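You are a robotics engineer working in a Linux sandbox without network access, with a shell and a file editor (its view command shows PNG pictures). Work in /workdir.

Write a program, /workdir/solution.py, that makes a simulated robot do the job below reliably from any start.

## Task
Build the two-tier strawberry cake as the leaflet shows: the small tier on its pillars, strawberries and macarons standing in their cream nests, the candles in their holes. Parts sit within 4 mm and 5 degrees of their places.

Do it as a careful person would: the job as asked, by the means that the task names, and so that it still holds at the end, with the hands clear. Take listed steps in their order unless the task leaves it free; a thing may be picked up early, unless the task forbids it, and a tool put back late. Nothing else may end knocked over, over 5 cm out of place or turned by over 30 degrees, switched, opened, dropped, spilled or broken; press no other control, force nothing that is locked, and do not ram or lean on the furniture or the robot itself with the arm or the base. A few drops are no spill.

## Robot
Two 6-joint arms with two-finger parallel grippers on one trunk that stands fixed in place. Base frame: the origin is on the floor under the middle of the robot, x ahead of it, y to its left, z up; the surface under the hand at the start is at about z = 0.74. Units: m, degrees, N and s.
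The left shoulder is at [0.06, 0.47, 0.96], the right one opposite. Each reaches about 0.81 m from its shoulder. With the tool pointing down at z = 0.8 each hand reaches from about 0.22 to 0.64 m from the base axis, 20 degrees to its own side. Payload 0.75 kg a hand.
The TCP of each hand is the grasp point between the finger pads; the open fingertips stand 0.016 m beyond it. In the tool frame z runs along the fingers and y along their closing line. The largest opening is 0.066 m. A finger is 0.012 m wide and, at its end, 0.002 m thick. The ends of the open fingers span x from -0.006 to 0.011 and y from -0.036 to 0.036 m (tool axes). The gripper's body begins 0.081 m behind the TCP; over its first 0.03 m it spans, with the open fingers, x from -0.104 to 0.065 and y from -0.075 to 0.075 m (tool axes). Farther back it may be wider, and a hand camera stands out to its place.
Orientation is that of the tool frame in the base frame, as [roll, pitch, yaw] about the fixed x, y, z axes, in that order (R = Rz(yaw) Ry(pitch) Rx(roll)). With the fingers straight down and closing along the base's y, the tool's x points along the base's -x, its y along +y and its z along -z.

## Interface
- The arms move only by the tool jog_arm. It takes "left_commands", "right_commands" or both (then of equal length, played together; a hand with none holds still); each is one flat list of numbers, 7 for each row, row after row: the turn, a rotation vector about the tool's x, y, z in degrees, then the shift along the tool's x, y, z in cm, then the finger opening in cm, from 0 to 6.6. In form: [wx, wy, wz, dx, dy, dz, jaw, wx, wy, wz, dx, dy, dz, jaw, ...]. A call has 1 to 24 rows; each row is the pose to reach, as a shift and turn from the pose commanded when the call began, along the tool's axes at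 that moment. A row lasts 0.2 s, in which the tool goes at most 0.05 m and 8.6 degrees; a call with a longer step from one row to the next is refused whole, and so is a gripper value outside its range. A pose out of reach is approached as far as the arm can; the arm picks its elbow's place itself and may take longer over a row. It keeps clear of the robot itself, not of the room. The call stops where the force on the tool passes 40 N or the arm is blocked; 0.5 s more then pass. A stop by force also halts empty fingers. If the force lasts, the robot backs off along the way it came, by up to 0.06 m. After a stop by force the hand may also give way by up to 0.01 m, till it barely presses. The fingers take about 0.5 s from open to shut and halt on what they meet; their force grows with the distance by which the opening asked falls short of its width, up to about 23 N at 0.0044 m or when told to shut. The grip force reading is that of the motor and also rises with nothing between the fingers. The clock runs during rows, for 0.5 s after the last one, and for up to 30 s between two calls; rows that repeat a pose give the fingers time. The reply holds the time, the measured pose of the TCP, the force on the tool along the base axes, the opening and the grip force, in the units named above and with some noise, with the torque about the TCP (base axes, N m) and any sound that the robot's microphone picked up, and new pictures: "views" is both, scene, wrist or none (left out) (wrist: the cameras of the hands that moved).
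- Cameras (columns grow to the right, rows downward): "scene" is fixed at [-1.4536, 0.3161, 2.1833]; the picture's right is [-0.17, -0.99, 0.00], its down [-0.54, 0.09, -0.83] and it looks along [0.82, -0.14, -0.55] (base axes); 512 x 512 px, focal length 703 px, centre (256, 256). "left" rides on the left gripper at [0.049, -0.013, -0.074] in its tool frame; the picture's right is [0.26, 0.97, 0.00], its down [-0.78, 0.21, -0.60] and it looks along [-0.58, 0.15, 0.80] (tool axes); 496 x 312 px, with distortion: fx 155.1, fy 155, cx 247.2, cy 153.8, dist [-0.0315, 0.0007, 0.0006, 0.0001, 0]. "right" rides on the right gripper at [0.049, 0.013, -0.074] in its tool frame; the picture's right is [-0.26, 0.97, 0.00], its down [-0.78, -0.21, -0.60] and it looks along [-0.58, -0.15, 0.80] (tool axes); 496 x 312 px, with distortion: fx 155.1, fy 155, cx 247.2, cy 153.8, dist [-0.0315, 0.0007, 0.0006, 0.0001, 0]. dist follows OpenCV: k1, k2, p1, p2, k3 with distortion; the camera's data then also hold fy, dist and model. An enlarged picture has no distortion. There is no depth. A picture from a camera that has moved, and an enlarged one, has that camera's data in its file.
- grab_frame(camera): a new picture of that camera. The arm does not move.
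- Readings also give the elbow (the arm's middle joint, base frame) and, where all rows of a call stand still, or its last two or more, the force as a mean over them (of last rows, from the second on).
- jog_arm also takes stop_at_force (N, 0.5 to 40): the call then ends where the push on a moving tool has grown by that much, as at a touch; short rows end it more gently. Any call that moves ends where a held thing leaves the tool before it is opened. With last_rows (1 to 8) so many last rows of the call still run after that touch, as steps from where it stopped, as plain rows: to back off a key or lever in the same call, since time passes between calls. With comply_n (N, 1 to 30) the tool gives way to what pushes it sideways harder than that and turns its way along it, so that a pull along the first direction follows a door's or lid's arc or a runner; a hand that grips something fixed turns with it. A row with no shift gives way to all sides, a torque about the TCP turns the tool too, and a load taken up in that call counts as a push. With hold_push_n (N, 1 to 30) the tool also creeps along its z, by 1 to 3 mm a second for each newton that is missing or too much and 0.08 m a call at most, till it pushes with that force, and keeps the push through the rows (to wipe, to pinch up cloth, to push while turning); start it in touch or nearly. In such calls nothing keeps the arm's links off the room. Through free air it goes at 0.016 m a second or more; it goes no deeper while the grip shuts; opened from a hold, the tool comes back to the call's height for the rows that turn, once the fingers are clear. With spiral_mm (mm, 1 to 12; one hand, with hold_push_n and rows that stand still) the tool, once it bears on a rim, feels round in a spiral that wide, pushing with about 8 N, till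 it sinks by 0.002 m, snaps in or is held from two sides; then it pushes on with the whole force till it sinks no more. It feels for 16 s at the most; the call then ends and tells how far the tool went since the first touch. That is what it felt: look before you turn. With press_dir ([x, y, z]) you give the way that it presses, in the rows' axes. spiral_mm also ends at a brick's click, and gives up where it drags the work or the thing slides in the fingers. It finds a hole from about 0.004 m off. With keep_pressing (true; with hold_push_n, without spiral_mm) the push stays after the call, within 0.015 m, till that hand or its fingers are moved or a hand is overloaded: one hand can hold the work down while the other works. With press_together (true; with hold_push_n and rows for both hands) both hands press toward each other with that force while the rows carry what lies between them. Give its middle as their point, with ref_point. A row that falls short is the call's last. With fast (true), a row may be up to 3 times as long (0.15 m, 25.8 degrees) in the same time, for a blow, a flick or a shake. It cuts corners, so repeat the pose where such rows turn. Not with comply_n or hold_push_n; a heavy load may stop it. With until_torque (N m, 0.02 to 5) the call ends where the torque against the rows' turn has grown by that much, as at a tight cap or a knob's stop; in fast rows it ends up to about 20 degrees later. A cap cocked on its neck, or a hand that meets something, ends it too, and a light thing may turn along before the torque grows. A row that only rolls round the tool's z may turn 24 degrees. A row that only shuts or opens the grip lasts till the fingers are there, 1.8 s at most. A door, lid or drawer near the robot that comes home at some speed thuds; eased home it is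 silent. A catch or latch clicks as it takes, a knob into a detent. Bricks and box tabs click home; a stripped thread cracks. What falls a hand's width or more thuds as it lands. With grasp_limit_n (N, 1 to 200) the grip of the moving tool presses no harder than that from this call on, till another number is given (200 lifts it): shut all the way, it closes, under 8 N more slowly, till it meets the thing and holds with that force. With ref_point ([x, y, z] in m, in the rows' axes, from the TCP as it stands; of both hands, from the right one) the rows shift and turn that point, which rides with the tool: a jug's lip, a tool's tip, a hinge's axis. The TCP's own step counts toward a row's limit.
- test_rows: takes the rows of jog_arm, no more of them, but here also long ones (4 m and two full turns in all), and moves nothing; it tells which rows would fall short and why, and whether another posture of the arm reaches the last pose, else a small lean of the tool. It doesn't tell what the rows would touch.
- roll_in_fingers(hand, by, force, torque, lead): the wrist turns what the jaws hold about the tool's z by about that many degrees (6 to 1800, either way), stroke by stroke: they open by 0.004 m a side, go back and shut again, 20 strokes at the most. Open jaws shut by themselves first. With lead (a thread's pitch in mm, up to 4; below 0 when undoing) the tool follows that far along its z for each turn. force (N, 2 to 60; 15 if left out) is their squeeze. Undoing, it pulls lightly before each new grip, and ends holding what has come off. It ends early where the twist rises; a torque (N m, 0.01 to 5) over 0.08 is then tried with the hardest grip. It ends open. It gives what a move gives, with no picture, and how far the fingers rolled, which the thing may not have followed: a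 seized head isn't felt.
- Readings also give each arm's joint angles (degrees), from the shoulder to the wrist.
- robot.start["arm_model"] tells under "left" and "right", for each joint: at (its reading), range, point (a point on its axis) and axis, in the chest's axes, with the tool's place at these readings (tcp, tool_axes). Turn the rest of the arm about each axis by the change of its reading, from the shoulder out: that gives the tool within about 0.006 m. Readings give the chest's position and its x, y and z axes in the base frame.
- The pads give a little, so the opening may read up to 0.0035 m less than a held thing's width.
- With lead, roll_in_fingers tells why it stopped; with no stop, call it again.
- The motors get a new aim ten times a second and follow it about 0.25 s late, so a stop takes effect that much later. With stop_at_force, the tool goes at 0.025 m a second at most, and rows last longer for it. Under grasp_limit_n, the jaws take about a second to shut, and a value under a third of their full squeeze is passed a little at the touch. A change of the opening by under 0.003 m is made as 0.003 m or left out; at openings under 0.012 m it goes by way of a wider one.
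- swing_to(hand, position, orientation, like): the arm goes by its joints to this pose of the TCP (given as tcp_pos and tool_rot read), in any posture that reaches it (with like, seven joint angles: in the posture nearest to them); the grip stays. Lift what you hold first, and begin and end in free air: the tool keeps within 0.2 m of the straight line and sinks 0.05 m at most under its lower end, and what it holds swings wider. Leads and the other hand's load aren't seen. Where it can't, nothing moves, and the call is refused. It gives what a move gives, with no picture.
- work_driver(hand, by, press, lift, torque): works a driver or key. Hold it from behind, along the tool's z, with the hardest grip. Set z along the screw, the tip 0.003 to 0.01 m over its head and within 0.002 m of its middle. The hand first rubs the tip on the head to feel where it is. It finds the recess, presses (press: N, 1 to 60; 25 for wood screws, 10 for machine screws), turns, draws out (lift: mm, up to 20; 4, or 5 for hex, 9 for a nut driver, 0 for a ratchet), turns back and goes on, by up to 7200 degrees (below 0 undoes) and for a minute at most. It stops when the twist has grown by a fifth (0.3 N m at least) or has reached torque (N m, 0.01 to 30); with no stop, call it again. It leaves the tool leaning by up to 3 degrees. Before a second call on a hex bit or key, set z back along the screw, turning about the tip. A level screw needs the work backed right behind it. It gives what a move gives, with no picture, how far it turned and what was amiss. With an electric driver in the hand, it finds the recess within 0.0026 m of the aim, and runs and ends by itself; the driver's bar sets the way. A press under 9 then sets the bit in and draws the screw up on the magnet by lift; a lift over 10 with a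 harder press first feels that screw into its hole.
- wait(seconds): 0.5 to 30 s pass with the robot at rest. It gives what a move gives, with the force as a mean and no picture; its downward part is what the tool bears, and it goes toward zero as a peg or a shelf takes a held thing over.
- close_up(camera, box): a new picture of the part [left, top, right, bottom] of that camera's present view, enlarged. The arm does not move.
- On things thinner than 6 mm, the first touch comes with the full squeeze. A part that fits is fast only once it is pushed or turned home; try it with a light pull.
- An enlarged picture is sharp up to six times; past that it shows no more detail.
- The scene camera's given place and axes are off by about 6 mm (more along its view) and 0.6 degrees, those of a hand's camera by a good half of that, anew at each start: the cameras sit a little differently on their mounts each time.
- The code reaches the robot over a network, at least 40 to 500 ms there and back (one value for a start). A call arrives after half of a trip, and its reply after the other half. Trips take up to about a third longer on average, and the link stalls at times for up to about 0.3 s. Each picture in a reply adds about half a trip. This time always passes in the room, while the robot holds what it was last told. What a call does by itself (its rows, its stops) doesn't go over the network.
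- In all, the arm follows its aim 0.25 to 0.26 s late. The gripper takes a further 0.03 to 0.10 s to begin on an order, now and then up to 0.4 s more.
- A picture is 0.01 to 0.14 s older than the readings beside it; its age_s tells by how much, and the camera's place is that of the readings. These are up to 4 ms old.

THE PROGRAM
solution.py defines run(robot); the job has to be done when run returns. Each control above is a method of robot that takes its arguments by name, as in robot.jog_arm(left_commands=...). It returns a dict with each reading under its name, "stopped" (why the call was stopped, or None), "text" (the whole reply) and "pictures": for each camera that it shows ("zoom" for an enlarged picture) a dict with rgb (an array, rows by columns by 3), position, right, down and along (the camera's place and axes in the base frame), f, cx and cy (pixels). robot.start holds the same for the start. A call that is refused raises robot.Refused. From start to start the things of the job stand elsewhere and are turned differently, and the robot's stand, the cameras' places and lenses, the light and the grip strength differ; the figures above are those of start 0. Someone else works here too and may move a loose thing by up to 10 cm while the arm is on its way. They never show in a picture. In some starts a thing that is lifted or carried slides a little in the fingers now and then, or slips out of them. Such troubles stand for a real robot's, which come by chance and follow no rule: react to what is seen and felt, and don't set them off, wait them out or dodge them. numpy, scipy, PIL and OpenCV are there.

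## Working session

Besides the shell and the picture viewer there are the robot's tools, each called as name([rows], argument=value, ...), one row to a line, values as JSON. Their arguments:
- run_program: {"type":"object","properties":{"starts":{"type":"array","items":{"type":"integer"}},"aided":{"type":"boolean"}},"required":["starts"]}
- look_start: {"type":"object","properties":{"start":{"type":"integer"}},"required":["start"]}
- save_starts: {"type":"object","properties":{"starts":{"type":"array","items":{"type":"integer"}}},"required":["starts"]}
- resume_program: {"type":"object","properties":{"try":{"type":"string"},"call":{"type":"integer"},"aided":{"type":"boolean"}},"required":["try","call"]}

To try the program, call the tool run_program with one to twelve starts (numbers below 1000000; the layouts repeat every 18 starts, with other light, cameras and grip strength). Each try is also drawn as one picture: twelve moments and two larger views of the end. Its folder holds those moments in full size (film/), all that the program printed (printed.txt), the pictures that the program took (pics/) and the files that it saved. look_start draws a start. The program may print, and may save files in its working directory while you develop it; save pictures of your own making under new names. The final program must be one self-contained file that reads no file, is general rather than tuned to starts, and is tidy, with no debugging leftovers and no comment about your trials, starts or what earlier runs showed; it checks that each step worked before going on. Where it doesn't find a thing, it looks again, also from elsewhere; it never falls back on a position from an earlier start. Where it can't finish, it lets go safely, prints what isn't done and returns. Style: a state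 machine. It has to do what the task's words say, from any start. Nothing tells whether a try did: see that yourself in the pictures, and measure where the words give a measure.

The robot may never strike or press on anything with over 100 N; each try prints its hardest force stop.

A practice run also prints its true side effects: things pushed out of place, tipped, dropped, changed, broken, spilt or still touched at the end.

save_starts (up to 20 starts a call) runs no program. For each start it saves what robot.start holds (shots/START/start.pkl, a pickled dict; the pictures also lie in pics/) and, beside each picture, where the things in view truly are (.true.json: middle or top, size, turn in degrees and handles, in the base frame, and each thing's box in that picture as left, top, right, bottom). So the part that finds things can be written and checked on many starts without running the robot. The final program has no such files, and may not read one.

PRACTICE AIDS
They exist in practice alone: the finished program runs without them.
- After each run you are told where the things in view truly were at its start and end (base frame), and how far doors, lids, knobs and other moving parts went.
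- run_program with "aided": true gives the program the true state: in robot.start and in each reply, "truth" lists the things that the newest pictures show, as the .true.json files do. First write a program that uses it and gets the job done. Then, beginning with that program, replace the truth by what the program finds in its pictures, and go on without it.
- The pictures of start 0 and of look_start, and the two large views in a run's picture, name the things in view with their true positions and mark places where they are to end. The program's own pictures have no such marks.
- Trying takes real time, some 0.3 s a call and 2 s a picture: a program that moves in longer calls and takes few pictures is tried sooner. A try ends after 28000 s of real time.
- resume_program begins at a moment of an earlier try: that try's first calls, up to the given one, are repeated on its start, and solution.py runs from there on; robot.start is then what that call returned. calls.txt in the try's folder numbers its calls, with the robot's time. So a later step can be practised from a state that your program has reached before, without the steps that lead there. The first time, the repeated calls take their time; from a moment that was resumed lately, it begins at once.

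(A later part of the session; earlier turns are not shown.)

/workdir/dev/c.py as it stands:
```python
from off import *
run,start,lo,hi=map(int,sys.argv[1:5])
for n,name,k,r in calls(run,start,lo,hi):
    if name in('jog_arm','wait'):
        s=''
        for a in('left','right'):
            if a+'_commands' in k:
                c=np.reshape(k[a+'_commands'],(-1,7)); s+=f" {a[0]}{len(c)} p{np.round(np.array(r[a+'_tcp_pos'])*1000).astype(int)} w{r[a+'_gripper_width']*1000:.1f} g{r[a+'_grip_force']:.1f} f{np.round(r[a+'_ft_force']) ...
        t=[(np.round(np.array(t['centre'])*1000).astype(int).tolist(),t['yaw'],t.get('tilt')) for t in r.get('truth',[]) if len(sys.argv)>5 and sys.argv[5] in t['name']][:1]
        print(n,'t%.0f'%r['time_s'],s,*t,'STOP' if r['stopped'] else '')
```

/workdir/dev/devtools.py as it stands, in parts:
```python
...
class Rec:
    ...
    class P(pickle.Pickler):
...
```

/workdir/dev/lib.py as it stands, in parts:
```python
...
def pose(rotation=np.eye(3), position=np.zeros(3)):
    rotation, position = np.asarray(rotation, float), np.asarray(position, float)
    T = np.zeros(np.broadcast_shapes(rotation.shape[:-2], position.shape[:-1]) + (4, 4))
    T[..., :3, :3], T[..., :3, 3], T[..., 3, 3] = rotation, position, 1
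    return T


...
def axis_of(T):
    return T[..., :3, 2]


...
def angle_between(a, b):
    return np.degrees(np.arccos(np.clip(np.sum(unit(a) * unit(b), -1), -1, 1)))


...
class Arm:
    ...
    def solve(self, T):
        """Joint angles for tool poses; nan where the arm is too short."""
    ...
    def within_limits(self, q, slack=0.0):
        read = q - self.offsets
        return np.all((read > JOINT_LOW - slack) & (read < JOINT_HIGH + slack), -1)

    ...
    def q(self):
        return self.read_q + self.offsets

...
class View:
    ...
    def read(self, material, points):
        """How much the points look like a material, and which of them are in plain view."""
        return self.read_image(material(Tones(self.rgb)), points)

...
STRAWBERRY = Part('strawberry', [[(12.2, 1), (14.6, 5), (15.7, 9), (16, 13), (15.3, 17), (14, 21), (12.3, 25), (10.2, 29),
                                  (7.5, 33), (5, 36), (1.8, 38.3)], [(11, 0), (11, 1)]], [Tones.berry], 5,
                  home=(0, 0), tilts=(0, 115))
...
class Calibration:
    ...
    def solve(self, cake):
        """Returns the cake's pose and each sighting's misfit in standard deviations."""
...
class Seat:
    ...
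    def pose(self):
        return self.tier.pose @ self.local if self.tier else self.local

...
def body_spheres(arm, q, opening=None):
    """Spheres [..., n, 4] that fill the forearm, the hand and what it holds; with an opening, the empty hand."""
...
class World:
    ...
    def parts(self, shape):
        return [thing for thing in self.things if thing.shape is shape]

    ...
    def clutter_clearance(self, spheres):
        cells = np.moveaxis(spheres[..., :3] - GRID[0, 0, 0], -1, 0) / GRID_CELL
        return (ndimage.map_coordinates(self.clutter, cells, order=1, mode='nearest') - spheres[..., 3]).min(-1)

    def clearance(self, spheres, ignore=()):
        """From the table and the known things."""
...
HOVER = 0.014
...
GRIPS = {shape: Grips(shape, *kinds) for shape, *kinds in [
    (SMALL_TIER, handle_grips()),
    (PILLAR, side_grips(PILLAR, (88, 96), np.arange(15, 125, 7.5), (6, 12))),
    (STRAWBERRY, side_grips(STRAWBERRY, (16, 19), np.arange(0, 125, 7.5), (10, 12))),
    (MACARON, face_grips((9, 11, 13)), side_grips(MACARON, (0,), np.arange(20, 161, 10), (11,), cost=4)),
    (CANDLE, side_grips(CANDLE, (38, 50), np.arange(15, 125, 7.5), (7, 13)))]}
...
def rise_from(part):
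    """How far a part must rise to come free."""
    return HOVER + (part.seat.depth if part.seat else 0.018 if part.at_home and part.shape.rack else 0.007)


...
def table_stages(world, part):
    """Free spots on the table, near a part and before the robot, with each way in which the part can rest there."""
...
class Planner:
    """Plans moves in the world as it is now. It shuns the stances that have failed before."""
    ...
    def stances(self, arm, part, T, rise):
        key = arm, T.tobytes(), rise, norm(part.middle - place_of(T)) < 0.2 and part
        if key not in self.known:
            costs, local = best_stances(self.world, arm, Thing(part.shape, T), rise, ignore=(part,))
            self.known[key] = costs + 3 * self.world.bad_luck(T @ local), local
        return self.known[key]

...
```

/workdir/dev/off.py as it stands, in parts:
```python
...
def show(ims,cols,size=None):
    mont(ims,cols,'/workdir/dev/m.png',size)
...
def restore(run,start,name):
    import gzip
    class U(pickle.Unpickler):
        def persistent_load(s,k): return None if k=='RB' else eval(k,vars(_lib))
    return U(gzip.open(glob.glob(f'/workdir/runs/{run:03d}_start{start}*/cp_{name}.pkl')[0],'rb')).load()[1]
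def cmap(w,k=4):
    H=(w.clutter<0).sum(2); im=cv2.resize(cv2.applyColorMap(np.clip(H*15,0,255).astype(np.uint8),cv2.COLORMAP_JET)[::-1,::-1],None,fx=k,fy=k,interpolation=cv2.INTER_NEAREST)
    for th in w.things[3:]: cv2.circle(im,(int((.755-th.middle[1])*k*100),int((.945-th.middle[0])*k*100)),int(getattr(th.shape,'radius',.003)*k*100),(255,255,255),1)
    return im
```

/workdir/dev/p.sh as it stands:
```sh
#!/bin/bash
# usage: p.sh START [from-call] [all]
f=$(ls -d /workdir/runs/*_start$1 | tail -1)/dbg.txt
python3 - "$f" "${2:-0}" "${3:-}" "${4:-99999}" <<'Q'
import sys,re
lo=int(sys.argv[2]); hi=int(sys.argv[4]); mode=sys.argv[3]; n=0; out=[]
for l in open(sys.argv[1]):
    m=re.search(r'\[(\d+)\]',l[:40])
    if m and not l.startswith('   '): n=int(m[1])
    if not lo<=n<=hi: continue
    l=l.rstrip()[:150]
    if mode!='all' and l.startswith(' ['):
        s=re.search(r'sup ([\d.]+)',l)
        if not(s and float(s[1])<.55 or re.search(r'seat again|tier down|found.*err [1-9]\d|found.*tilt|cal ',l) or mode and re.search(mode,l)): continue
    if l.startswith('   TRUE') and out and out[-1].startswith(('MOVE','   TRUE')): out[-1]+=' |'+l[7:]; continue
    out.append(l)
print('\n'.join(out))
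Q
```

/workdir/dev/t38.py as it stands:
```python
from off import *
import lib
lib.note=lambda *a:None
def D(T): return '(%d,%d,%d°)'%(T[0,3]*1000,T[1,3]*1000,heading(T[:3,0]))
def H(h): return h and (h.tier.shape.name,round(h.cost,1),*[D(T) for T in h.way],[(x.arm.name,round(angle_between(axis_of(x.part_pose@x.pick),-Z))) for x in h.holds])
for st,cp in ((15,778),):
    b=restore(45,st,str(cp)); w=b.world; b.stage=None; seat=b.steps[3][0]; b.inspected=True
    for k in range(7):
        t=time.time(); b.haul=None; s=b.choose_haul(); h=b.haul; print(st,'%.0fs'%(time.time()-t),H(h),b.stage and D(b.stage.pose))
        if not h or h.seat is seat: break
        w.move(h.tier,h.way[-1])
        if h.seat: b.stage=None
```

```bash
cd /workdir; for s in 15 0 2 4 5 8 9 10; do echo "== $s"; dev/p.sh $s | grep -v "^MOVE\|^>locate\|^>choose_haul\|seat again sup 0.[6-9]\|^ \[.*cal \|^>inspect\|tier down" | cut -c1-165 | tail -24; done
```

```text
== 15
>calibrate [0] t0
>survey [60] t117
>examine [280] t566
>examine [338] t683
>examine [382] t794
>examine [425] t898
HAUL [706] t1473 large tier c0.7 (383,-96,8°) (493,-96,8°)  [('left', 45), ('right', 23)]
HAUL [733] t1581 small tier c6.0 (398,-421,-165°) (360,-397,-76°) (322,-240,-76°) (325,-239,-81°)  [('right', 15)]
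   !! 742 jog_arm stopped in row 16 (right hand): the held thing left the tool; the commanded pose is now the measured one []
TROUBLE [742] slide_tier a move ended early: stopped in row 16 (right hand): the held thing left the tool; the commanded pose is now the measured one 
>recover [742] t1619
 [753] small sup 0.05 [171 172] [ 7 11] [-5.4 -1.3 -1.4  0.   0.  -1.1]
 [759] small sup 0.07 [172 173 174 174 180] [ 6 13 16 15 14] [-2.4 -4.3  1.3 -0.   0.  -2.5]
HAUL [765] t1661 small tier c5.8 (340,-340,-80°) (340,-340,-80°) (324,-240,-80°) (325,-239,-81°)  [('right', 30)]
HAUL [784] t1722 small tier c5.5 (326,-251,-80°) (326,-251,-80°) (295,140,-96°) (295,140,-96°) seat [('left', 37), ('right', 8)]
HAUL [821] t1827 large tier c0.6 (492,-96,9°) (423,-96,9°)  [('left', 45), ('right', 23)]
HAUL [865] t1934 small tier c4.8 (294,139,-95°) (294,139,-95°) (425,-95,-79°) (425,-95,-79°) seat [('left', 45), ('right', 8)]
>examine [908] t2044
>finish [1191] t2594
   TRUE [-0. -1. -2.] 0 0.0 | [0.6 0.2 0.7] 0 | [-0.3  0.6  0.4] 0 | [-0.1 -0.9  0.3] 0 | [-0.5 -0.6  0.5] 0 | [ 0.7 -0.1  0.7] 0 | [-0.1 -0.5  0. ] 0 | [-0.5 -0.1  
real 2423 cpu 441 sim 2599.2 {'swing_to': array([3. , 1.3]), 'jog_arm': array([ 735. , 1624.3]), 'close_up': array([454., 225.])}
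== 0
   TRUE [-0.3 -0.5 -0.1] 0
HAUL [528] t1005 large tier c0.3 (548,19,-1°) (468,39,-1°)  [('left', 30), ('right', 38)]
 [579] anchor right sup 0.54 [56] [30] [-0.8  0.8  0.8  0.3  0.3 -0.2]
 [588] anchor right sup 0.49 [51] [25] [-0.7  0.2  0.6  0.2  0.  -0.1]
 [613] anchor right sup 0.40 [85] [34] [-0.7  2.3  0.3  0.5  0.  -0.3]
 [661] anchor right sup 0.37 [111] [41] [-0.5  0.2 -0.6 -0.1  1.1 -0.7]
 [667] anchor right sup 0.43 [101] [43] [-0.6  0.4 -0.8  0.1  1.1 -0.5]
 [675] anchor right sup 0.40 [86] [34] [ 0.6  1.4 -0.2  0.3 -0.1 -0.7]
 [692] anchor right sup 0.53 [83] [44] [ 0.7  1.1 -0.5  0.3 -0.6 -0.4]
 [697] anchor right sup 0.45 [82] [37] [ 0.6  1.8 -0.5  0.3 -0.2 -0.2]
HAUL [706] t1333 large tier c0.3 (471,38,0°) (518,29,0°)  [('left', 30), ('right', 38)]
HAUL [747] t1430 small tier c3.1 (386,-249,-51°) (377,-254,-71°) (357,-199,-71°) (355,-199,-76°)  [('right', 23)]
HAUL [766] t1487 small tier c2.7 (353,-205,-76°) (353,-205,-76°) (513,30,-91°) (513,30,-91°) seat [('left', 30), ('right', 45)]
>examine [816] t1605
   TRUE [1.  0.1 0.9] 0
TROUBLE [938] insert the candle does not go into its seat ['insert', 'lower']
>recover [938] t1842
>recover_held [938] t1842
   TRUE [ 1.  -1.   0.5] 0
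 [1123] anchor right sup 0.48 [29] [14] [-0.9  1.6 -0.6  0.2  0.2 -0. ]
 [1123] seat sup 0.00 [0 0 0] [0 0 0] [0. 0. 0. 0. 0. 0.]
>finish [1147] t2198
   TRUE [ 0.  0. -2.] 0 0.0 | [0.7 0.7 0.5] 0 | [0.  0.4 0.6] 0 | [0.1 0.1 0.4] 0 | [0.4 0.4 0.6] 0 | [0.1 0.2 0.4] 0 | [0.5 0.8 0. ] 0 | [-0.5  0.2  0. ] 0 | [-0.8 
real 1945 cpu 185 sim 2203.1 {'swing_to': array([2. , 0.8]), 'jog_arm': array([ 681. , 1426.9]), 'close_up': array([465. , 218.3])}
== 2
HAUL [537] t1143 large tier c0.1 (556,55,0°) (496,85,0°)  [('left', 30), ('right', 38)]
 [638] anchor right sup 0.49 [108] [53] [ 0.1  0.2  0.6  0.3 -0.2 -0.4]
 [701] anchor right sup 0.50 [111] [55] [-0.1  1.2  0.8  0.7 -0.  -0.2]
HAUL [714] t1511 large tier c0.1 (500,83,1°) (526,35,1°)  [('left', 30), ('right', 38)]
HAUL [755] t1616 small tier c3.5 (419,-318,167°) (378,-281,-72°) (352,-200,-72°) (355,-199,-76°)  [('right', 15)]
   !! 767 jog_arm stopped in row 16 (right hand): the held thing left the tool; the commanded pose is now the measured one []
TROUBLE [767] slide_tier a move ended early: stopped in row 16 (right hand): the held thing left the tool; the commanded pose is now the measured one 
>recover [767] t1666
 [777] small sup 0.08 [169 173] [11 17] [ 0.2  8.5 -1.   0.1  0.3  0.3]
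 [783] small sup 0.07 [167 173 166 174 173] [13 12 11  8 16] [-0.6  7.7 -1.9  0.4  0.   6.7]
HAUL [789] t1707 small tier c2.7 (361,-233,-71°) (361,-233,-71°) (524,38,-91°) (524,38,-91°) seat [('left', 38), ('right', 45)]
 [793] near sup 0.02 [109] [2] [-0.8  0.4 -0.4  0.1 -0.  -0. ]
 [794] near sup 0.02 [111] [2] [-0.9 -0.3  0.3 -0.1  0.1 -0. ]
TROUBLE [794] take_tier the small tier is not where it was ['take_tier', 'take_tier', 'come_near']
>recover [794] t1718
 [800] small sup 0.00 [173 180] [1 0] [ 1.5  0.4 -0.   0.  -0.  75. ]
 [806] small sup 0.01 [173 180 181 173 173] [3 1 1 5 2] [-1.3 -0.3 -1.8  0.1  0.  76.9]
HAUL [812] t1752 small tier c4.3 (277,-266,-72°) (287,-245,-86°) (295,-219,-91°)  [('right', 0)]
HAUL [829] t1806 small tier c2.9 (291,-221,-90°) (291,-221,-90°) (524,38,-91°) (524,38,-91°) seat [('left', 38), ('right', 30)]
>examine [871] t1913
 [1120] anchor right sup 0.40 [50] [20] [ 0.   0.3 -0.4 -0.6  0.   0. ]
>finish [1170] t2515
   TRUE [ 0.  0. -2.] 0 0.0 | [ 0.7 -1.6  0.2] 0 | [-0.4 -0.9 -0.2] 0 | [-1.  -0.2  0.4] 0 | [ 1.4 -0.4  1. ] 0 | [-0.3  0.9  1.1] 0 | [-0.4  0.7 -0. ] 0 | [ 0.4 -0.
real 2088 cpu 198 sim 2520.9 {'swing_to': array([3. , 1.3]), 'jog_arm': array([ 713. , 1546.7]), 'close_up': array([455. , 246.6])}
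== 4
>calibrate [0] t0
>survey [58] t115
 [112] found macaron (589,154,768) tilt 90
>examine [282] t551
TROUBLE [306] insert the strawberry cannot be made out in the right hand ['insert', 'line_up', 'measure_grip']
>recover [306] t614
>recover_held [306] t614
   TRUE [-0.8 -1.7 -0.2] 0
>examine [337] t662
>examine [378] t754
>examine [422] t849
HAUL [467] t949 large tier c0.1 (528,-29,-2°) (488,-59,-2°)  [('left', 38), ('right', 30)]
>examine [695] t1410
HAUL [752] t1520 large tier c0.2 (491,-56,-4°) (498,-49,-4°)  [('left', 38), ('right', 30)]
HAUL [793] t1620 small tier c4.4 (420,-322,-177°) (409,-347,131°) (329,-256,131°) (310,-199,-93°)  [('right', 0)]
HAUL [814] t1690 small tier c3.3 (308,-197,-93°) (308,-197,-93°) (497,-52,-93°) (497,-52,-93°) seat [('left', 30), ('right', 30)]
>examine [862] t1802
>finish [1169] t2380
   TRUE [-0. -0. -2.] 0 0.0 | [ 0.2 -1.4  0.6] 0 | [ 0.1 -1.7  0.4] 0 | [ 1.  -0.1  0.4] 0 | [ 0.7 -0.4  0.5] 0 | [ 0.3 -0.1  0.6] 0 | [ 0.6 -0.  -0. ] 0 | [ 0.4 -1.
real 2074 cpu 200 sim 2389.9 {'swing_to': array([2. , 0.8]), 'jog_arm': array([ 703. , 1507.7]), 'close_up': array([467. , 265.5])}
== 5
>examine [336] t668
 [348] near sup 0.00 [69] [0] [0. 0. 0. 0. 0. 0.]
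 [349] near sup 0.00 [69] [0] [0. 0. 0. 0. 0. 0.]
TROUBLE [349] reach the strawberry is not where it was ['reach', 'come_near']
>recover [349] t700
>search [349] t700
>examine [360] t723
>examine [399] t813
>examine [440] t912
>examine [450] t938
   TRUE [ 0.3  0.5 -0.1] 0
>examine [509] t1055
HAUL [550] t1144 large tier c0.1 (537,-55,0°) (497,-85,0°)  [('left', 38), ('right', 30)]
 [580] near sup 0.52 [67] [35] [-1.3 -0.9 -0.4 -1.   0.7  8.5]
   TRUE [ 1.9 -0.7  0. ] 90
>examine [774] t1586
 [818] anchor right sup 0.54 [126] [68] [ 0.1  0.8 -0.9  0.   0.1 -0.3]
   TRUE [1.3 1.1 0. ] 90
HAUL [827] t1694 large tier c0.1 (501,-83,-2°) (507,-45,-2°)  [('left', 38), ('right', 30)]
HAUL [868] t1796 small tier c3.5 (442,-285,0°) (429,-312,-53°) (343,-193,-53°) (325,-199,-88°)  [('right', 7)]
HAUL [887] t1861 small tier c2.5 (323,-209,-88°) (323,-209,-88°) (507,-49,-88°) (507,-49,-88°) seat [('left', 30), ('right', 22)]
>finish [1222] t2498
   TRUE [-0.  0. -2.] 0 1.0 | [ 0.  -0.3  0. ] 0 | [-0.  -0.7  0. ] 0 | [-0.7  0.   0. ] 0 | [1.  0.1 0. ] 90 | [ 1.  -0.1  0. ] 90 | [ 0.1 -1.   0. ] 90 | [ 76.7 -2
real 2124 cpu 223 sim 2503.4 {'swing_to': array([2. , 0.8]), 'jog_arm': array([ 706. , 1530.8]), 'close_up': array([515. , 259.9])}
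== 8
>recover [223] t411
>recover_held [223] t411
   TRUE [-0.6 -0.1 -0. ] 0
>examine [398] t735
>examine [441] t823
 [481] anchor right sup 0.48 [159] [76] [ 0.4  0.4  0.   0.1 -0.  -0.1]
   TRUE [-0.4 -0.4 -0.2] 0
>examine [481] t915
>examine [538] t1025
 [551] found strawberry (615,377,759) home err 10
HAUL [584] t1121 large tier c0.1 (549,-49,0°) (489,-69,0°)  [('left', 38), ('right', 30)]
HAUL [832] t1621 large tier c0.2 (493,-67,-1°) (519,-29,-1°)  [('left', 38), ('right', 30)]
HAUL [887] t1751 small tier c3.4 (399,-345,150°) (358,-300,-65°) (313,-202,-65°) (325,-199,-86°)  [('right', 15)]
   !! 897 jog_arm stopped in row 15 (right hand): the held thing left the tool; the commanded pose is now the measured one []
TROUBLE [897] slide_tier a move ended early: stopped in row 15 (right hand): the held thing left the tool; the commanded pose is now the measured one 
>recover [897] t1793
 [909] small sup 0.07 [173 177] [14 12] [ -2.1   0.1  -2.4   0.2   0.2 -59.4]
 [915] small sup 0.08 [173 178 176 180 174] [15 10 16 15 16] [ -1.9   0.9  -1.9   0.2   0.  -57.6]
HAUL [921] t1834 small tier c2.5 (330,-254,-68°) (330,-254,-68°) (519,-33,-86°) (519,-33,-86°) seat [('left', 38), ('right', 45)]
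 [976] anchor right sup 0.44 [73] [32] [-0.5  1.5 -0.  -0.2 -0.1 -0.2]
>examine [976] t1973
>finish [1276] t2525
   TRUE [ 0.  0. -2.] 0 0.0 | [-0.8 -0.6  0.2] 0 | [-0.8 -0.6  0.5] 0 | [-0.1 -0.5  0.8] 0 | [ 0.5 -0.9  0.6] 0 | [ 0.3 -0.3  0.3] 0 | [-0.6  1.  -0. ] 0 | [-1.   0.
real 2171 cpu 205 sim 2533.1 {'swing_to': array([3. , 1.3]), 'jog_arm': array([ 766. , 1667.9]), 'close_up': array([509. , 212.2])}
== 9
>survey [56] t103
 [110] found macaron (592,159,764) home err 103
 [110] found macaron (593,211,764) home err 52
 [110] found candle (579,-359,787) home err 45
>examine [268] t478
>examine [307] t554
 [340] anchor left sup 0.54 [125] [68] [ 0.5  0.1  0.8 -0.1 -0.2  0.1]
   TRUE [ 0.7 -0.4 -0.2] 0
>examine [351] t646
>examine [361] t676
>examine [399] t751
TROUBLE [422] grasp the strawberry is not where it was ['grasp', 'close_on']
>recover [422] t815
>search [424] t820
>examine [434] t835
HAUL [475] t912 large tier c0.1 (543,-58,-5°) (503,-68,-5°)  [('left', 38), ('right', 30)]
HAUL [728] t1388 large tier c0.1 (506,-66,-6°) (513,-38,-6°)  [('left', 38), ('right', 30)]
HAUL [780] t1498 small tier c3.5 (409,-317,160°) (401,-329,133°) (330,-255,133°) (310,-199,-93°)  [('right', 0)]
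HAUL [800] t1561 small tier c2.4 (310,-196,-93°) (310,-196,-93°) (512,-40,-93°) (512,-40,-93°) seat [('left', 37), ('right', 30)]
 [1092] anchor right sup 0.35 [46] [16] [-0.9 -1.   0.2 -0.4  0.4  0.1]
 [1093] anchor right sup 0.37 [46] [17] [-1.3 -1.5  0.9 -0.3  0.2 -0. ]
>finish [1122] t2163
   TRUE [-1. -0. -2.] 0 1.0 | [ 0.1 -0.9 -0. ] 90 | [ 82.9 -94.1  -0. ] 90 | [ 82.9 -93.9  -0. ] 90 | [ 0.1 -1.1 -0. ] 90 | [ 1.3 -0.3  0.5] 0 | [ 1.  -1.2  0.6] 0 |
real 1868 cpu 190 sim 2167.7 {'swing_to': array([2. , 0.7]), 'jog_arm': array([ 687. , 1404.9]), 'close_up': array([434., 179.])}
== 10
>calibrate [0] t0
>survey [59] t109
>examine [272] t492
>examine [327] t598
>examine [371] t694
>examine [418] t791
HAUL [467] t891 large tier c0.5 (496,-36,1°) (476,-56,1°)  [('left', 45), ('right', 30)]
HAUL [747] t1421 small tier c4.7 (367,-374,63°) (364,-319,-56°) (301,-224,-56°) (310,-219,-73°)  [('right', 0)]
HAUL [765] t1479 small tier c2.7 (316,-230,-70°) (316,-230,-70°) (480,-53,-88°) (480,-53,-88°) seat [('left', 30), ('right', 38)]
>survey [813] t1590
>survey [885] t1730
>survey [952] t1853
>finish [1021] t1989
   TRUE [-0.  0. -2.] 0 0.0 | [ 0.3 -0.  -0. ] 1 | [-0.3  0.  -0. ] 1 | [-0.  -0.3 -0. ] 1 | [ 0.   0.3 -0. ] 1 | [-1.4 -0.3 -0.2] 0 | [-0.3  0.4 -0.2] 0 | [ 0.3 -0.
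real 1713 cpu 261 sim 2010.6 {'swing_to': array([2. , 0.8]), 'jog_arm': array([ 575. , 1160.9]), 'close_up': array([445. , 188.5])}
```

```bash
cd /workdir/dev; python3 c.py 53 15 738 745 small | cut -c1-150; python3 c.py 53 2 761 770 small | cut -c1-150; python3 c.py 53 8 892 900 small | cut -c1-150;  python3 c.py 53 10 752 760 small | cut -c1-150; grep -h "left the tool" ../runs/045_start*/dbg.txt | grep TROUBLE | cut -c1-100; grep -B8 "TROUBLE.*slide_tier" ../runs/045_start*/dbg.txt | grep HAUL | cut -c1-190
```

```text
738 t1604  r11 p[ 485 -400  770] w42.4 g0.1 f[2 0 3] ([400, -421, 774], -166.0, 0) 
739 t1606  r3 p[ 484 -400  769] w26.0 g3.7 f[2 0 3] ([400, -422, 774], -166.0, 0) 
740 t1612  r24 p[ 374 -312  770] w25.0 g3.9 f[5 3 0] ([369, -402, 774], -92.0, 0) 
741 t1614  r9 p[ 345 -311  770] w24.7 g3.5 f[ 3  3 -1] ([362, -399, 774], -77.0, 0) 
742 t1619  r24 p[ 320 -210  770] w7.5 g0.0 f[-1 -1  0] ([342, -341, 774], -80.0, 0) STOP
743 t1620  r2 p[ 320 -210  770] w0.0 g0.1 f[ 0 -1  0] ([342, -341, 774], -80.0, 0) 
744 t1622  r5 p[ 320 -210  770] w13.0 g0.0 f[1 1 0] ([342, -341, 774], -80.0, 0) 
745 t1626  r16 p[ 317 -206  818] w13.0 g0.0 f[ 0 -1 -4] ([342, -341, 774], -80.0, 0) 
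762 t1645  r12 p[ 503 -334  795] w42.6 g0.0 f[2 0 3] ([417, -315, 774], 168.0, 0) 
763 t1648  r10 p[ 501 -334  770] w42.6 g0.1 f[2 0 3] ([417, -315, 774], 168.0, 0) 
764 t1651  r3 p[ 500 -334  768] w25.8 g4.8 f[-3 -1  2] ([417, -315, 774], 168.0, 0) 
765 t1656  r24 p[ 440 -225  767] w24.6 g4.4 f[9 6 0] ([392, -294, 774], -124.0, 0) 
766 t1661  r20 p[ 350 -199  768] w24.6 g3.4 f[5 5 0] ([374, -280, 774], -73.0, 0) 
767 t1666  r19 p[ 324 -123  768] w0.0 g0.0 f[-1 -2  1] ([359, -230, 774], -71.0, 0) STOP
768 t1667  r2 p[ 324 -123  768] w0.0 g0.0 f[-2 -1  1] ([359, -230, 774], -71.0, 0) 
769 t1669  r5 p[ 325 -123  768] w13.1 g0.0 f[-1 -1  1] ([359, -230, 774], -71.0, 0) 
770 t1673  r16 p[ 322 -118  816] w13.1 g0.1 f[ 0  0 -4] ([359, -230, 774], -71.0, 0) 
892 t1774  r10 p[ 475 -385  770] w41.1 g0.1 f[1 0 2] ([399, -343, 774], 151.0, 0) 
893 t1776  r3 p[ 474 -385  768] w26.4 g3.1 f[ 2 -1  4] ([399, -343, 774], 151.0, 0) 
894 t1782  r24 p[ 454 -273  769] w24.9 g3.5 f[10  4 -4] ([381, -322, 774], -146.0, 0) 
895 t1788  r24 p[ 324 -216  771] w25.0 g4.3 f[ 5  6 -6] ([353, -303, 774], -70.0, 0) 
896 t1789  r4 p[ 322 -217  772] w25.0 g4.0 f[ 4  6 -5] ([353, -303, 775], -69.0, 1) 
897 t1793  r21 p[ 284 -140  770] w3.3 g0.1 f[-1 -1  1] ([330, -253, 774], -68.0, 0) STOP
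898 t1794  r2 p[ 284 -140  770] w0.0 g17.5 f[-1 -2  0] ([330, -253, 774], -68.0, 0) 
899 t1796  r5 p[ 285 -139  770] w13.0 g0.0 f[0 2 0] ([330, -253, 774], -68.0, 0) 
900 t1800  r16 p[ 281 -136  818] w13.0 g0.1 f[ 1  0 -5] ([330, -253, 774], -68.0, 0) 
752 t1444  r10 p[ 324 -448  769] w41.1 g0.1 f[1 1 4] ([361, -377, 774], 63.0, 0) 
753 t1447  r3 p[ 324 -449  769] w25.7 g3.8 f[1 0 4] ([361, -377, 774], 62.0, 0) 
754 t1452  r24 p[ 279 -338  769] w24.4 g4.7 f[-4 -4  2] ([358, -343, 774], -6.0, 0) 
755 t1456  r19 p[ 316 -260  771] w24.2 g4.5 f[-3 -3  0] ([362, -322, 774], -55.0, 0) 
756 t1462  r22 p[ 256 -166  770] w21.3 g3.3 f[-2 -6  1] ([305, -236, 774], -55.0, 0) 
757 t1464  r9 p[ 285 -152  770] w20.8 g4.2 f[-4 -6  4] ([313, -233, 774], -71.0, 0) 
758 t1465  r2 p[ 286 -152  770] w20.8 g4.6 f[2 3 0] ([313, -233, 774], -71.0, 0) 
759 t1467  r5 p[ 285 -152  770] w33.8 g0.0 f[-2 -1  0] ([313, -233, 774], -71.0, 0) 
760 t1471  r16 p[ 285 -153  821] w33.8 g0.0 f[-1  0 -5] ([313, -233, 774], -71.0, 0) 
TROUBLE [844] slide_tier a move ended early: stopped in row 14 (right hand): the held thing left the
TROUBLE [1031] slide_tier a move ended early: stopped in row 11 (right hand): the held thing left th
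TROUBLE [820] carry_tier a move ended early: stopped in row 19 (right hand): the held thing left the
TROUBLE [823] return_tier a move ended early: stopped in row 11 (left hand): the held thing left the
../runs/045_start1/dbg.txt-HAUL [834] t1546 small tier c3.2 (375,-363,-150°) (335,-291,-118°) (295,-219,-86°)  [('right', 0)]
../runs/045_start12/dbg.txt-HAUL [1021] t1937 small tier c4.7 (359,-267,157°) (334,-233,-146°) (310,-199,-90°)  [('right', 0)]
```

```bash
cd /workdir/dev; ./p.sh 5 0 '' 330 | cut -c1-170 | head -30; echo; ./p.sh 2 0 '' 420 | cut -c1-170 | head -40; cat > t44.py <<'E'
exec(open('t38.py').read().split('for st,cp')[0])
b=restore(53,10,'813'); w=b.world; seat=b.steps[4][0]
loose=[p for p in w.parts(STRAWBERRY) if not p.seat]; print([p.middle*1000 for p in loose],seat.entry)
p=loose[0]; P=Planner(w); G=GRIPS[STRAWBERRY]; tilt=angle_between(axis_of(G.tool),-Z)
for arm in w.arms:
    c,l=P.stances(arm,p,p.pose,rise_from(p)); print(arm.name,'pick',sorted(set(tilt[np.isfinite(c)].round())),c.min())
    c,l=P.stances(arm,p,seat.pose,seat.depth+HOVER); print(arm.name,'place',sorted(set(tilt[np.isfinite(c)].round())),c.min())
arm=w.arms[0]; tools=(p.pose@(p.shape.turns[:,None]@G.tool)).reshape(-1,4,4); q=arm.solve(tools); ok=arm.within_limits(q); print(ok.sum(),sorted(set(np.tile(tilt,len(p.shape.turns))[ok].round())))
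sp=body_spheres(arm,q[ok],np.full(ok.sum(),.045)); print(np.sort(w.clearance(sp,ignore=(p,)))[-5:]*1000,np.sort(w.clutter_clearance(sp))[-5:]*1000)
print(len(table_stages(w,p)))
show([cmap(w)],1)
E
timeout 300 python3 t44.py
```

```text
>calibrate [0] t0
 [17] cal [0.3 0.6]
 [30] cal [0.4 0.8]
 [43] cal [0.4 0.8]
 [60] cal [0.4 0.8]
>survey [60] t116
 [113] found candle (613,-277,788) home err 43
 [113] found candle (615,-370,788) home err 48
 [113] found candle (617,-461,788) home err 140
 [113] found candle (616,-415,787) home err 94
 [113] found pillar (700,-118,772) tilt 80 err 175
MOVE [113] t192 pillar right c0.1 (660,-396,800) -> (568,-26,815) tilt 35/37 | [-0.7 -0.1  0. ] 0
MOVE [148] t285 pillar right c0.0 (666,-290,797) -> (568,-87,815) tilt 29/29 | [-0.1 -0.3  0. ] 0
MOVE [187] t366 pillar right c0.0 (667,-342,797) -> (508,-25,815) tilt 30/29 | [-0.9 -0.7  0. ] 0
>survey [234] t461
 [286] found strawberry (340,205,764) tilt 83 err 6
 [286] found macaron (593,135,766) tilt 47 err 2
 [286] found candle (617,-415,788) home err 94
 [286] found candle (618,-461,788) home err 140
 [286] found candle (613,-277,788) home err 44
 [286] found candle (616,-369,788) home err 48
>locate [286] t551
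MOVE [293] t582 pillar right c0.0 (669,-445,797) -> (507,-86,815) tilt 30/29

>calibrate [0] t0
 [19] cal [0.5 0.5]
 [34] cal [0.5 0.7]
 [48] cal [0.4 0.7]
 [61] cal [0.5 0.7]
>survey [61] t129
MOVE [114] t209 pillar right c2.5 (637,-167,797) -> (587,86,814) tilt 60/60
TROUBLE [123] carry the pillar cannot be set down there as it is held ['carry', 'bring_over', 'aim_at_seat']
>recover [123] t260
>recover_held [123] t260
TROUBLE [124] carry the pillar cannot be set down there as it is held ['carry', 'bring_over', 'aim_at_seat']
>recover [124] t261
>recover_held [124] t261
TROUBLE [125] carry the pillar cannot be set down there as it is held ['carry', 'bring_over', 'aim_at_seat']
>recover [125] t263
>recover_held [125] t263
   TRUE [-0.1 -1.2 -0. ] 0
MOVE [153] t312 pillar left c4.0 (527,24,816) -> (587,86,814) tilt 37/37 | [-0.9  0.2 -0. ] 0
MOVE [187] t384 pillar right c0.8 (633,-218,797) -> (526,85,814) tilt 52/52 | [-0.2  0.1 -0. ] 0
MOVE [234] t486 pillar right c0.7 (628,-270,797) -> (588,25,814) tilt 44/45 | [ 0.2  0.9 -0. ] 0
MOVE [269] t552 pillar right c0.2 (624,-321,797) -> (527,24,814) tilt 37/37 | [-0.1 -0.2 -0. ] 0
>examine [310] t638
MOVE [323] t676 strawberry right c1.3 (359,-52,759) -> (618,-4,821) tilt 49/52 | [ 1.  -0.8 -0.2] 0
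>examine [359] t754
MOVE [369] t786 strawberry left c1.0 (349,124,758) -> (616,116,821) tilt 44/45 | [-1.2  1.  -0.2] 0
>examine [401] t856
MOVE [410] t884 strawberry left c0.8 (442,294,766) -> (497,-6,821) tilt 37/37
[array([731.17, 178.88, 757.92])] [ 0.48 -0.05  0.93]
left pick [] inf
left place [np.float64(30.0), np.float64(38.0), np.float64(45.0), np.float64(52.0), np.float64(60.0), np.float64(68.0), np.float64(75.0), np.float64(83.0)] 0.005712545468278553
right pick [] inf
right place [np.float64(15.0), np.float64(23.0), np.float64(30.0), np.float64(38.0), np.float64(45.0), np.float64(52.0), np.float64(60.0), np.float64(68.0), np.float64(75.0), np.float64(83.0)] 6.074845966626455e-05
2 [np.float64(52.0), np.float64(60.0)]
[-17.5  -6.5] [34.65 35.09]
28
```

View /workdir/dev/m.png

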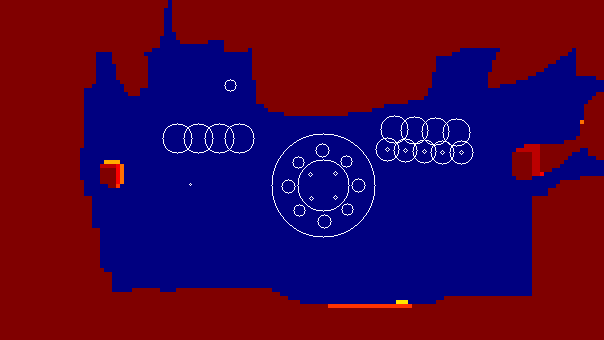

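```bash
cd /workdir/dev; cat ../src/40_shapes.py | sed -n 95,212p; grep -n "HAND\b" -A12 ../src/30_vision.py | head -60; python3 - <<'E'
import pickle,glob
s=pickle.load(open(glob.glob('/workdir/shots/*/start.pkl')[0],'rb')); m=s['arm_model']['left']
print({k:(v if not isinstance(v,(list,dict)) else '') for k,v in m.items()}); 
J=m.get('joints',m)
print([(j['range']) for j in (J if isinstance(J,list) else J.values()) if isinstance(j,dict) and 'range' in j])
E
```

```text
        return join_outlines(*groups)


class Block:
    def __init__(self, low, high):
        self.middle, self.half = np.add(low, high) / 2 * MM, np.subtract(high, low) / 2 * MM
        self.size = norm(self.half)
        self.skin = self.middle + self.half * np.stack(combinations(*[(-1, 1)] * 3), 1)

    def distance(self, points):
        beyond = np.abs(points - self.middle) - self.half
        return norm(np.maximum(beyond, 0)) + np.minimum(beyond.max(-1), 0)

    def spheres(self, radius):
        """Centres and radii of spheres that stand in for the block."""
        spans = np.maximum(self.half - 0.85 * radius * MM, 0)
        lines = [np.linspace(-span, span, int(np.ceil(2 * span / (1.3 * radius * MM))) + 1) for span in spans]
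        return as_spheres(self.middle + np.stack(combinations(*lines), 1), radius * MM)


class LargeTier(Solid):
    """Its origin is the middle of its top; x points at a square nest."""
    name, rim = 'large tier', BOARD_RADIUS * circle(60)

    def __init__(self):
        super().__init__([(130, -76), (130, -66)], [(117, -66), (117, -56)], [(110, -56), (110, 0)],
                         materials=(Tones.cream, Tones.hole, Tones.icing))

    def distance(self, points):
        radius, angle = norm(points[..., :2]), np.radians((heading(points) + 22.5) % 45 - 22.5)
        beside_nest = np.hypot(radius * np.cos(angle) - 0.0865, radius * np.sin(angle)) - 0.023
        nests = np.hypot(np.maximum(beside_nest, 0), np.maximum(np.abs(points[..., 2]) - NEST_HEIGHT, 0))
        return np.minimum(super().distance(points), nests)

    def outline(self, eye):
        cream = [round_nest_outline(centre, eye) for centre in place_of(ROUND_NESTS)]
        spread = np.linspace(-0.65, 0.65, 6)[:, None]
        for nest in SQUARE_NESTS:
            for out, along in ((13.27 * X, 15.06 * Y), (15.06 * Y, 13.27 * X)):
                for sign in (1, -1):
                    centres = apply(nest, (sign * out + spread * along + 3.5 * Z) * MM)
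                    cream.append(tube_outline(centres, nest[:3, :3] @ along, 3.2 * MM, eye))
        holes = [rim_outline(centre - 1.3 * MM * Z, 7.31 * MM, 24, eye) for centre in place_of(HOLES)]
        outline = join_outlines(cream, holes, [rim_outline(-0.5 * MM * Z, CAKE_RADIUS, 120, eye, far_side=True)])
        return [column[(unit(eye - outline[0])[:, 2] > 0.2) | (outline[2] == 2)] for column in outline]


class SmallTier(Solid):
    """Its origin is the middle of its top; x points at a handle and y at a candle's hole."""
    name, rack, turns = 'small tier', None, turn(2, [0])
    handles = [Block((78.5, -13.6, -50.5), (84, 13.6, -25)), Block((-84, -13.6, -50.5), (-78.5, 13.6, -25)),
               Block((-84, -14, -51), (84, 14, -48))]

    def __init__(self):
        super().__init__([(54.5, -42), (54.5, 0)], [(67, -51), (67, -48)], [(61, -48), (61, -42)], [(55, -61), (55, -51)],
                         [(21.5, 0), (21.5, 7)], materials=(Tones.icing, Tones.cream, Tones.hole, Tones.white))
        self.size = 0.09
        self.icing = np.vstack([r * circle(72) + z * Z for r, z in ((54, -0.5), (54.7, -2), (54.7, -42))]) * MM
        self.skin = np.vstack([self.skin] + [handle.skin for handle in self.handles])
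        self.rim = np.vstack([self.radius * circle(32), self.handles[2].skin, 0.084 * circle(2)])

    def distance(self, points):
        return np.min([super().distance(points)] + [handle.distance(points) for handle in self.handles], 0)

    def outline(self, eye):
        points, normals = hull_outline(self.icing, eye)
        upper = np.flatnonzero(points[:, 2] > -0.036)[::3]
        icing = [(points[upper], normals[upper])]
        points, normals = rim_outline(-50 * MM * Z, 66 * MM, 70, eye)
        near = (points[:, :2] @ eye[:2] > self.radius ** 2) & (np.abs(points[:, 1]) > 0.028)
        plate = [(points[near], normals[near])]
        if unit(eye)[2] > 0.4:
            holes = [rim_outline(centre - 1.6 * MM * Z, 3.0 * MM, 12, eye) for centre in place_of(CANDLE_HOLES)]
            return join_outlines(icing, [round_nest_outline(np.zeros(3), eye)], holes, plate)
        handles = [hull_outline(handle.skin, eye) for handle in self.handles[:2] if handle.middle @ eye > 0.01]
        return join_outlines(icing, [], [], plate + handles)


class Part(Solid):
    """A small part. At the start it may stand in a rack: home is then its origin's height and its axis' tilt."""
    shaded = True
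    turns = turn(2, np.arange(0, 360, 7.5))     # the turns that leave it as it was

    def __init__(self, name, pieces, materials, count, home, tilts, rack=None, flips=False):
        super().__init__(*pieces, materials=materials)
        self.name, self.count, self.home, self.tilt = name, count, TABLE + home[0] * MM, home[1]
        self.flips = flips                      # it is the same either way up
        self.rack = rack and Solid([(rack[0], 0), (rack[0], rack[1])])
        rests = np.concatenate([turn(2, np.arange(0, 360, 60 if tilt else 360)) @ turn(1, tilt) for tilt in tilts])
        rests = rests @ shift(-self.middle)     # the ways in which it can stand or lie on the table
        self.rests = shift(-np.outer(apply(rests, np.vstack(self.rings))[..., 2].min(1), Z)) @ rests


LARGE_TIER, SMALL_TIER = LargeTier(), SmallTier()
STRAWBERRY = Part('strawberry', [[(12.2, 1), (14.6, 5), (15.7, 9), (16, 13), (15.3, 17), (14, 21), (12.3, 25), (10.2, 29),
                                  (7.5, 33), (5, 36), (1.8, 38.3)], [(11, 0), (11, 1)]], [Tones.berry], 5,
                  home=(0, 0), tilts=(0, 115))
PILLAR = Part('pillar', [[(7, 0), (7, 104)]], [Tones.white], 4, home=(6, 0), tilts=(90,), rack=(36, 24), flips=True)
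MACARON = Part('macaron', [[(3, -10), (10, -9.5), (16, -8.2), (17.7, -6), (18, -4.4), (18, 4.4), (17.7, 6), (16, 8.2),
                            (10, 9.5), (3, 10)]], [Tones.macaron], 4, home=(24, 90), tilts=(0,), rack=(38, 12), flips=True)
CANDLE = Part('candle', [[(3.8, 9), (3.8, 58), (1, 63)], [(7, 0), (7, 9)], [(1, -18), (2.5, -14), (2.5, 0)]],
              [Tones.candle, Tones.white, Tones.white], 5, home=(24, 0), tilts=(93,), rack=(32, 24))
ROBOT_BODY = [Block((-400, -620, 0), (175, 620, 835)), Block((-100, 380, 800), (170, 560, 1020)),
              Block((-100, -560, 800), (170, -380, 1020))]
HAND = np.vstack([Block((-25, -75, -97), (25, 75, -72)).spheres(15), Block((25, -22, -105), (65, 22, -72)).spheres(16),
                  Block((-108, -25, -135), (20, 25, -95)).spheres(24), Block((-28, -28, -225), (28, 28, -130)).spheres(34)])


def finger_spheres():
    rows = []
    for z in np.array([15, 12, 9, 5, 0, -6, -13, -21, -30, -41, -53, -64]) * MM:
        x0, x1, y0, y1 = (np.interp(z, FINGER[::-1, 0], FINGER[::-1, k]) for k in range(1, 5))
        radius = (y1 - y0) / 2
        rows += [(x, side * (y0 + radius), z, radius) for x in np.linspace(x0 + radius, x1 - radius, 3) for side in (1, -1)]
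    return np.array(rows)


FINGERS = finger_spheres()
{'at': '', 'range': '', 'point': '', 'axis': '', 'slides': '', 'tcp': '', 'tool_axes': ''}
[]
```

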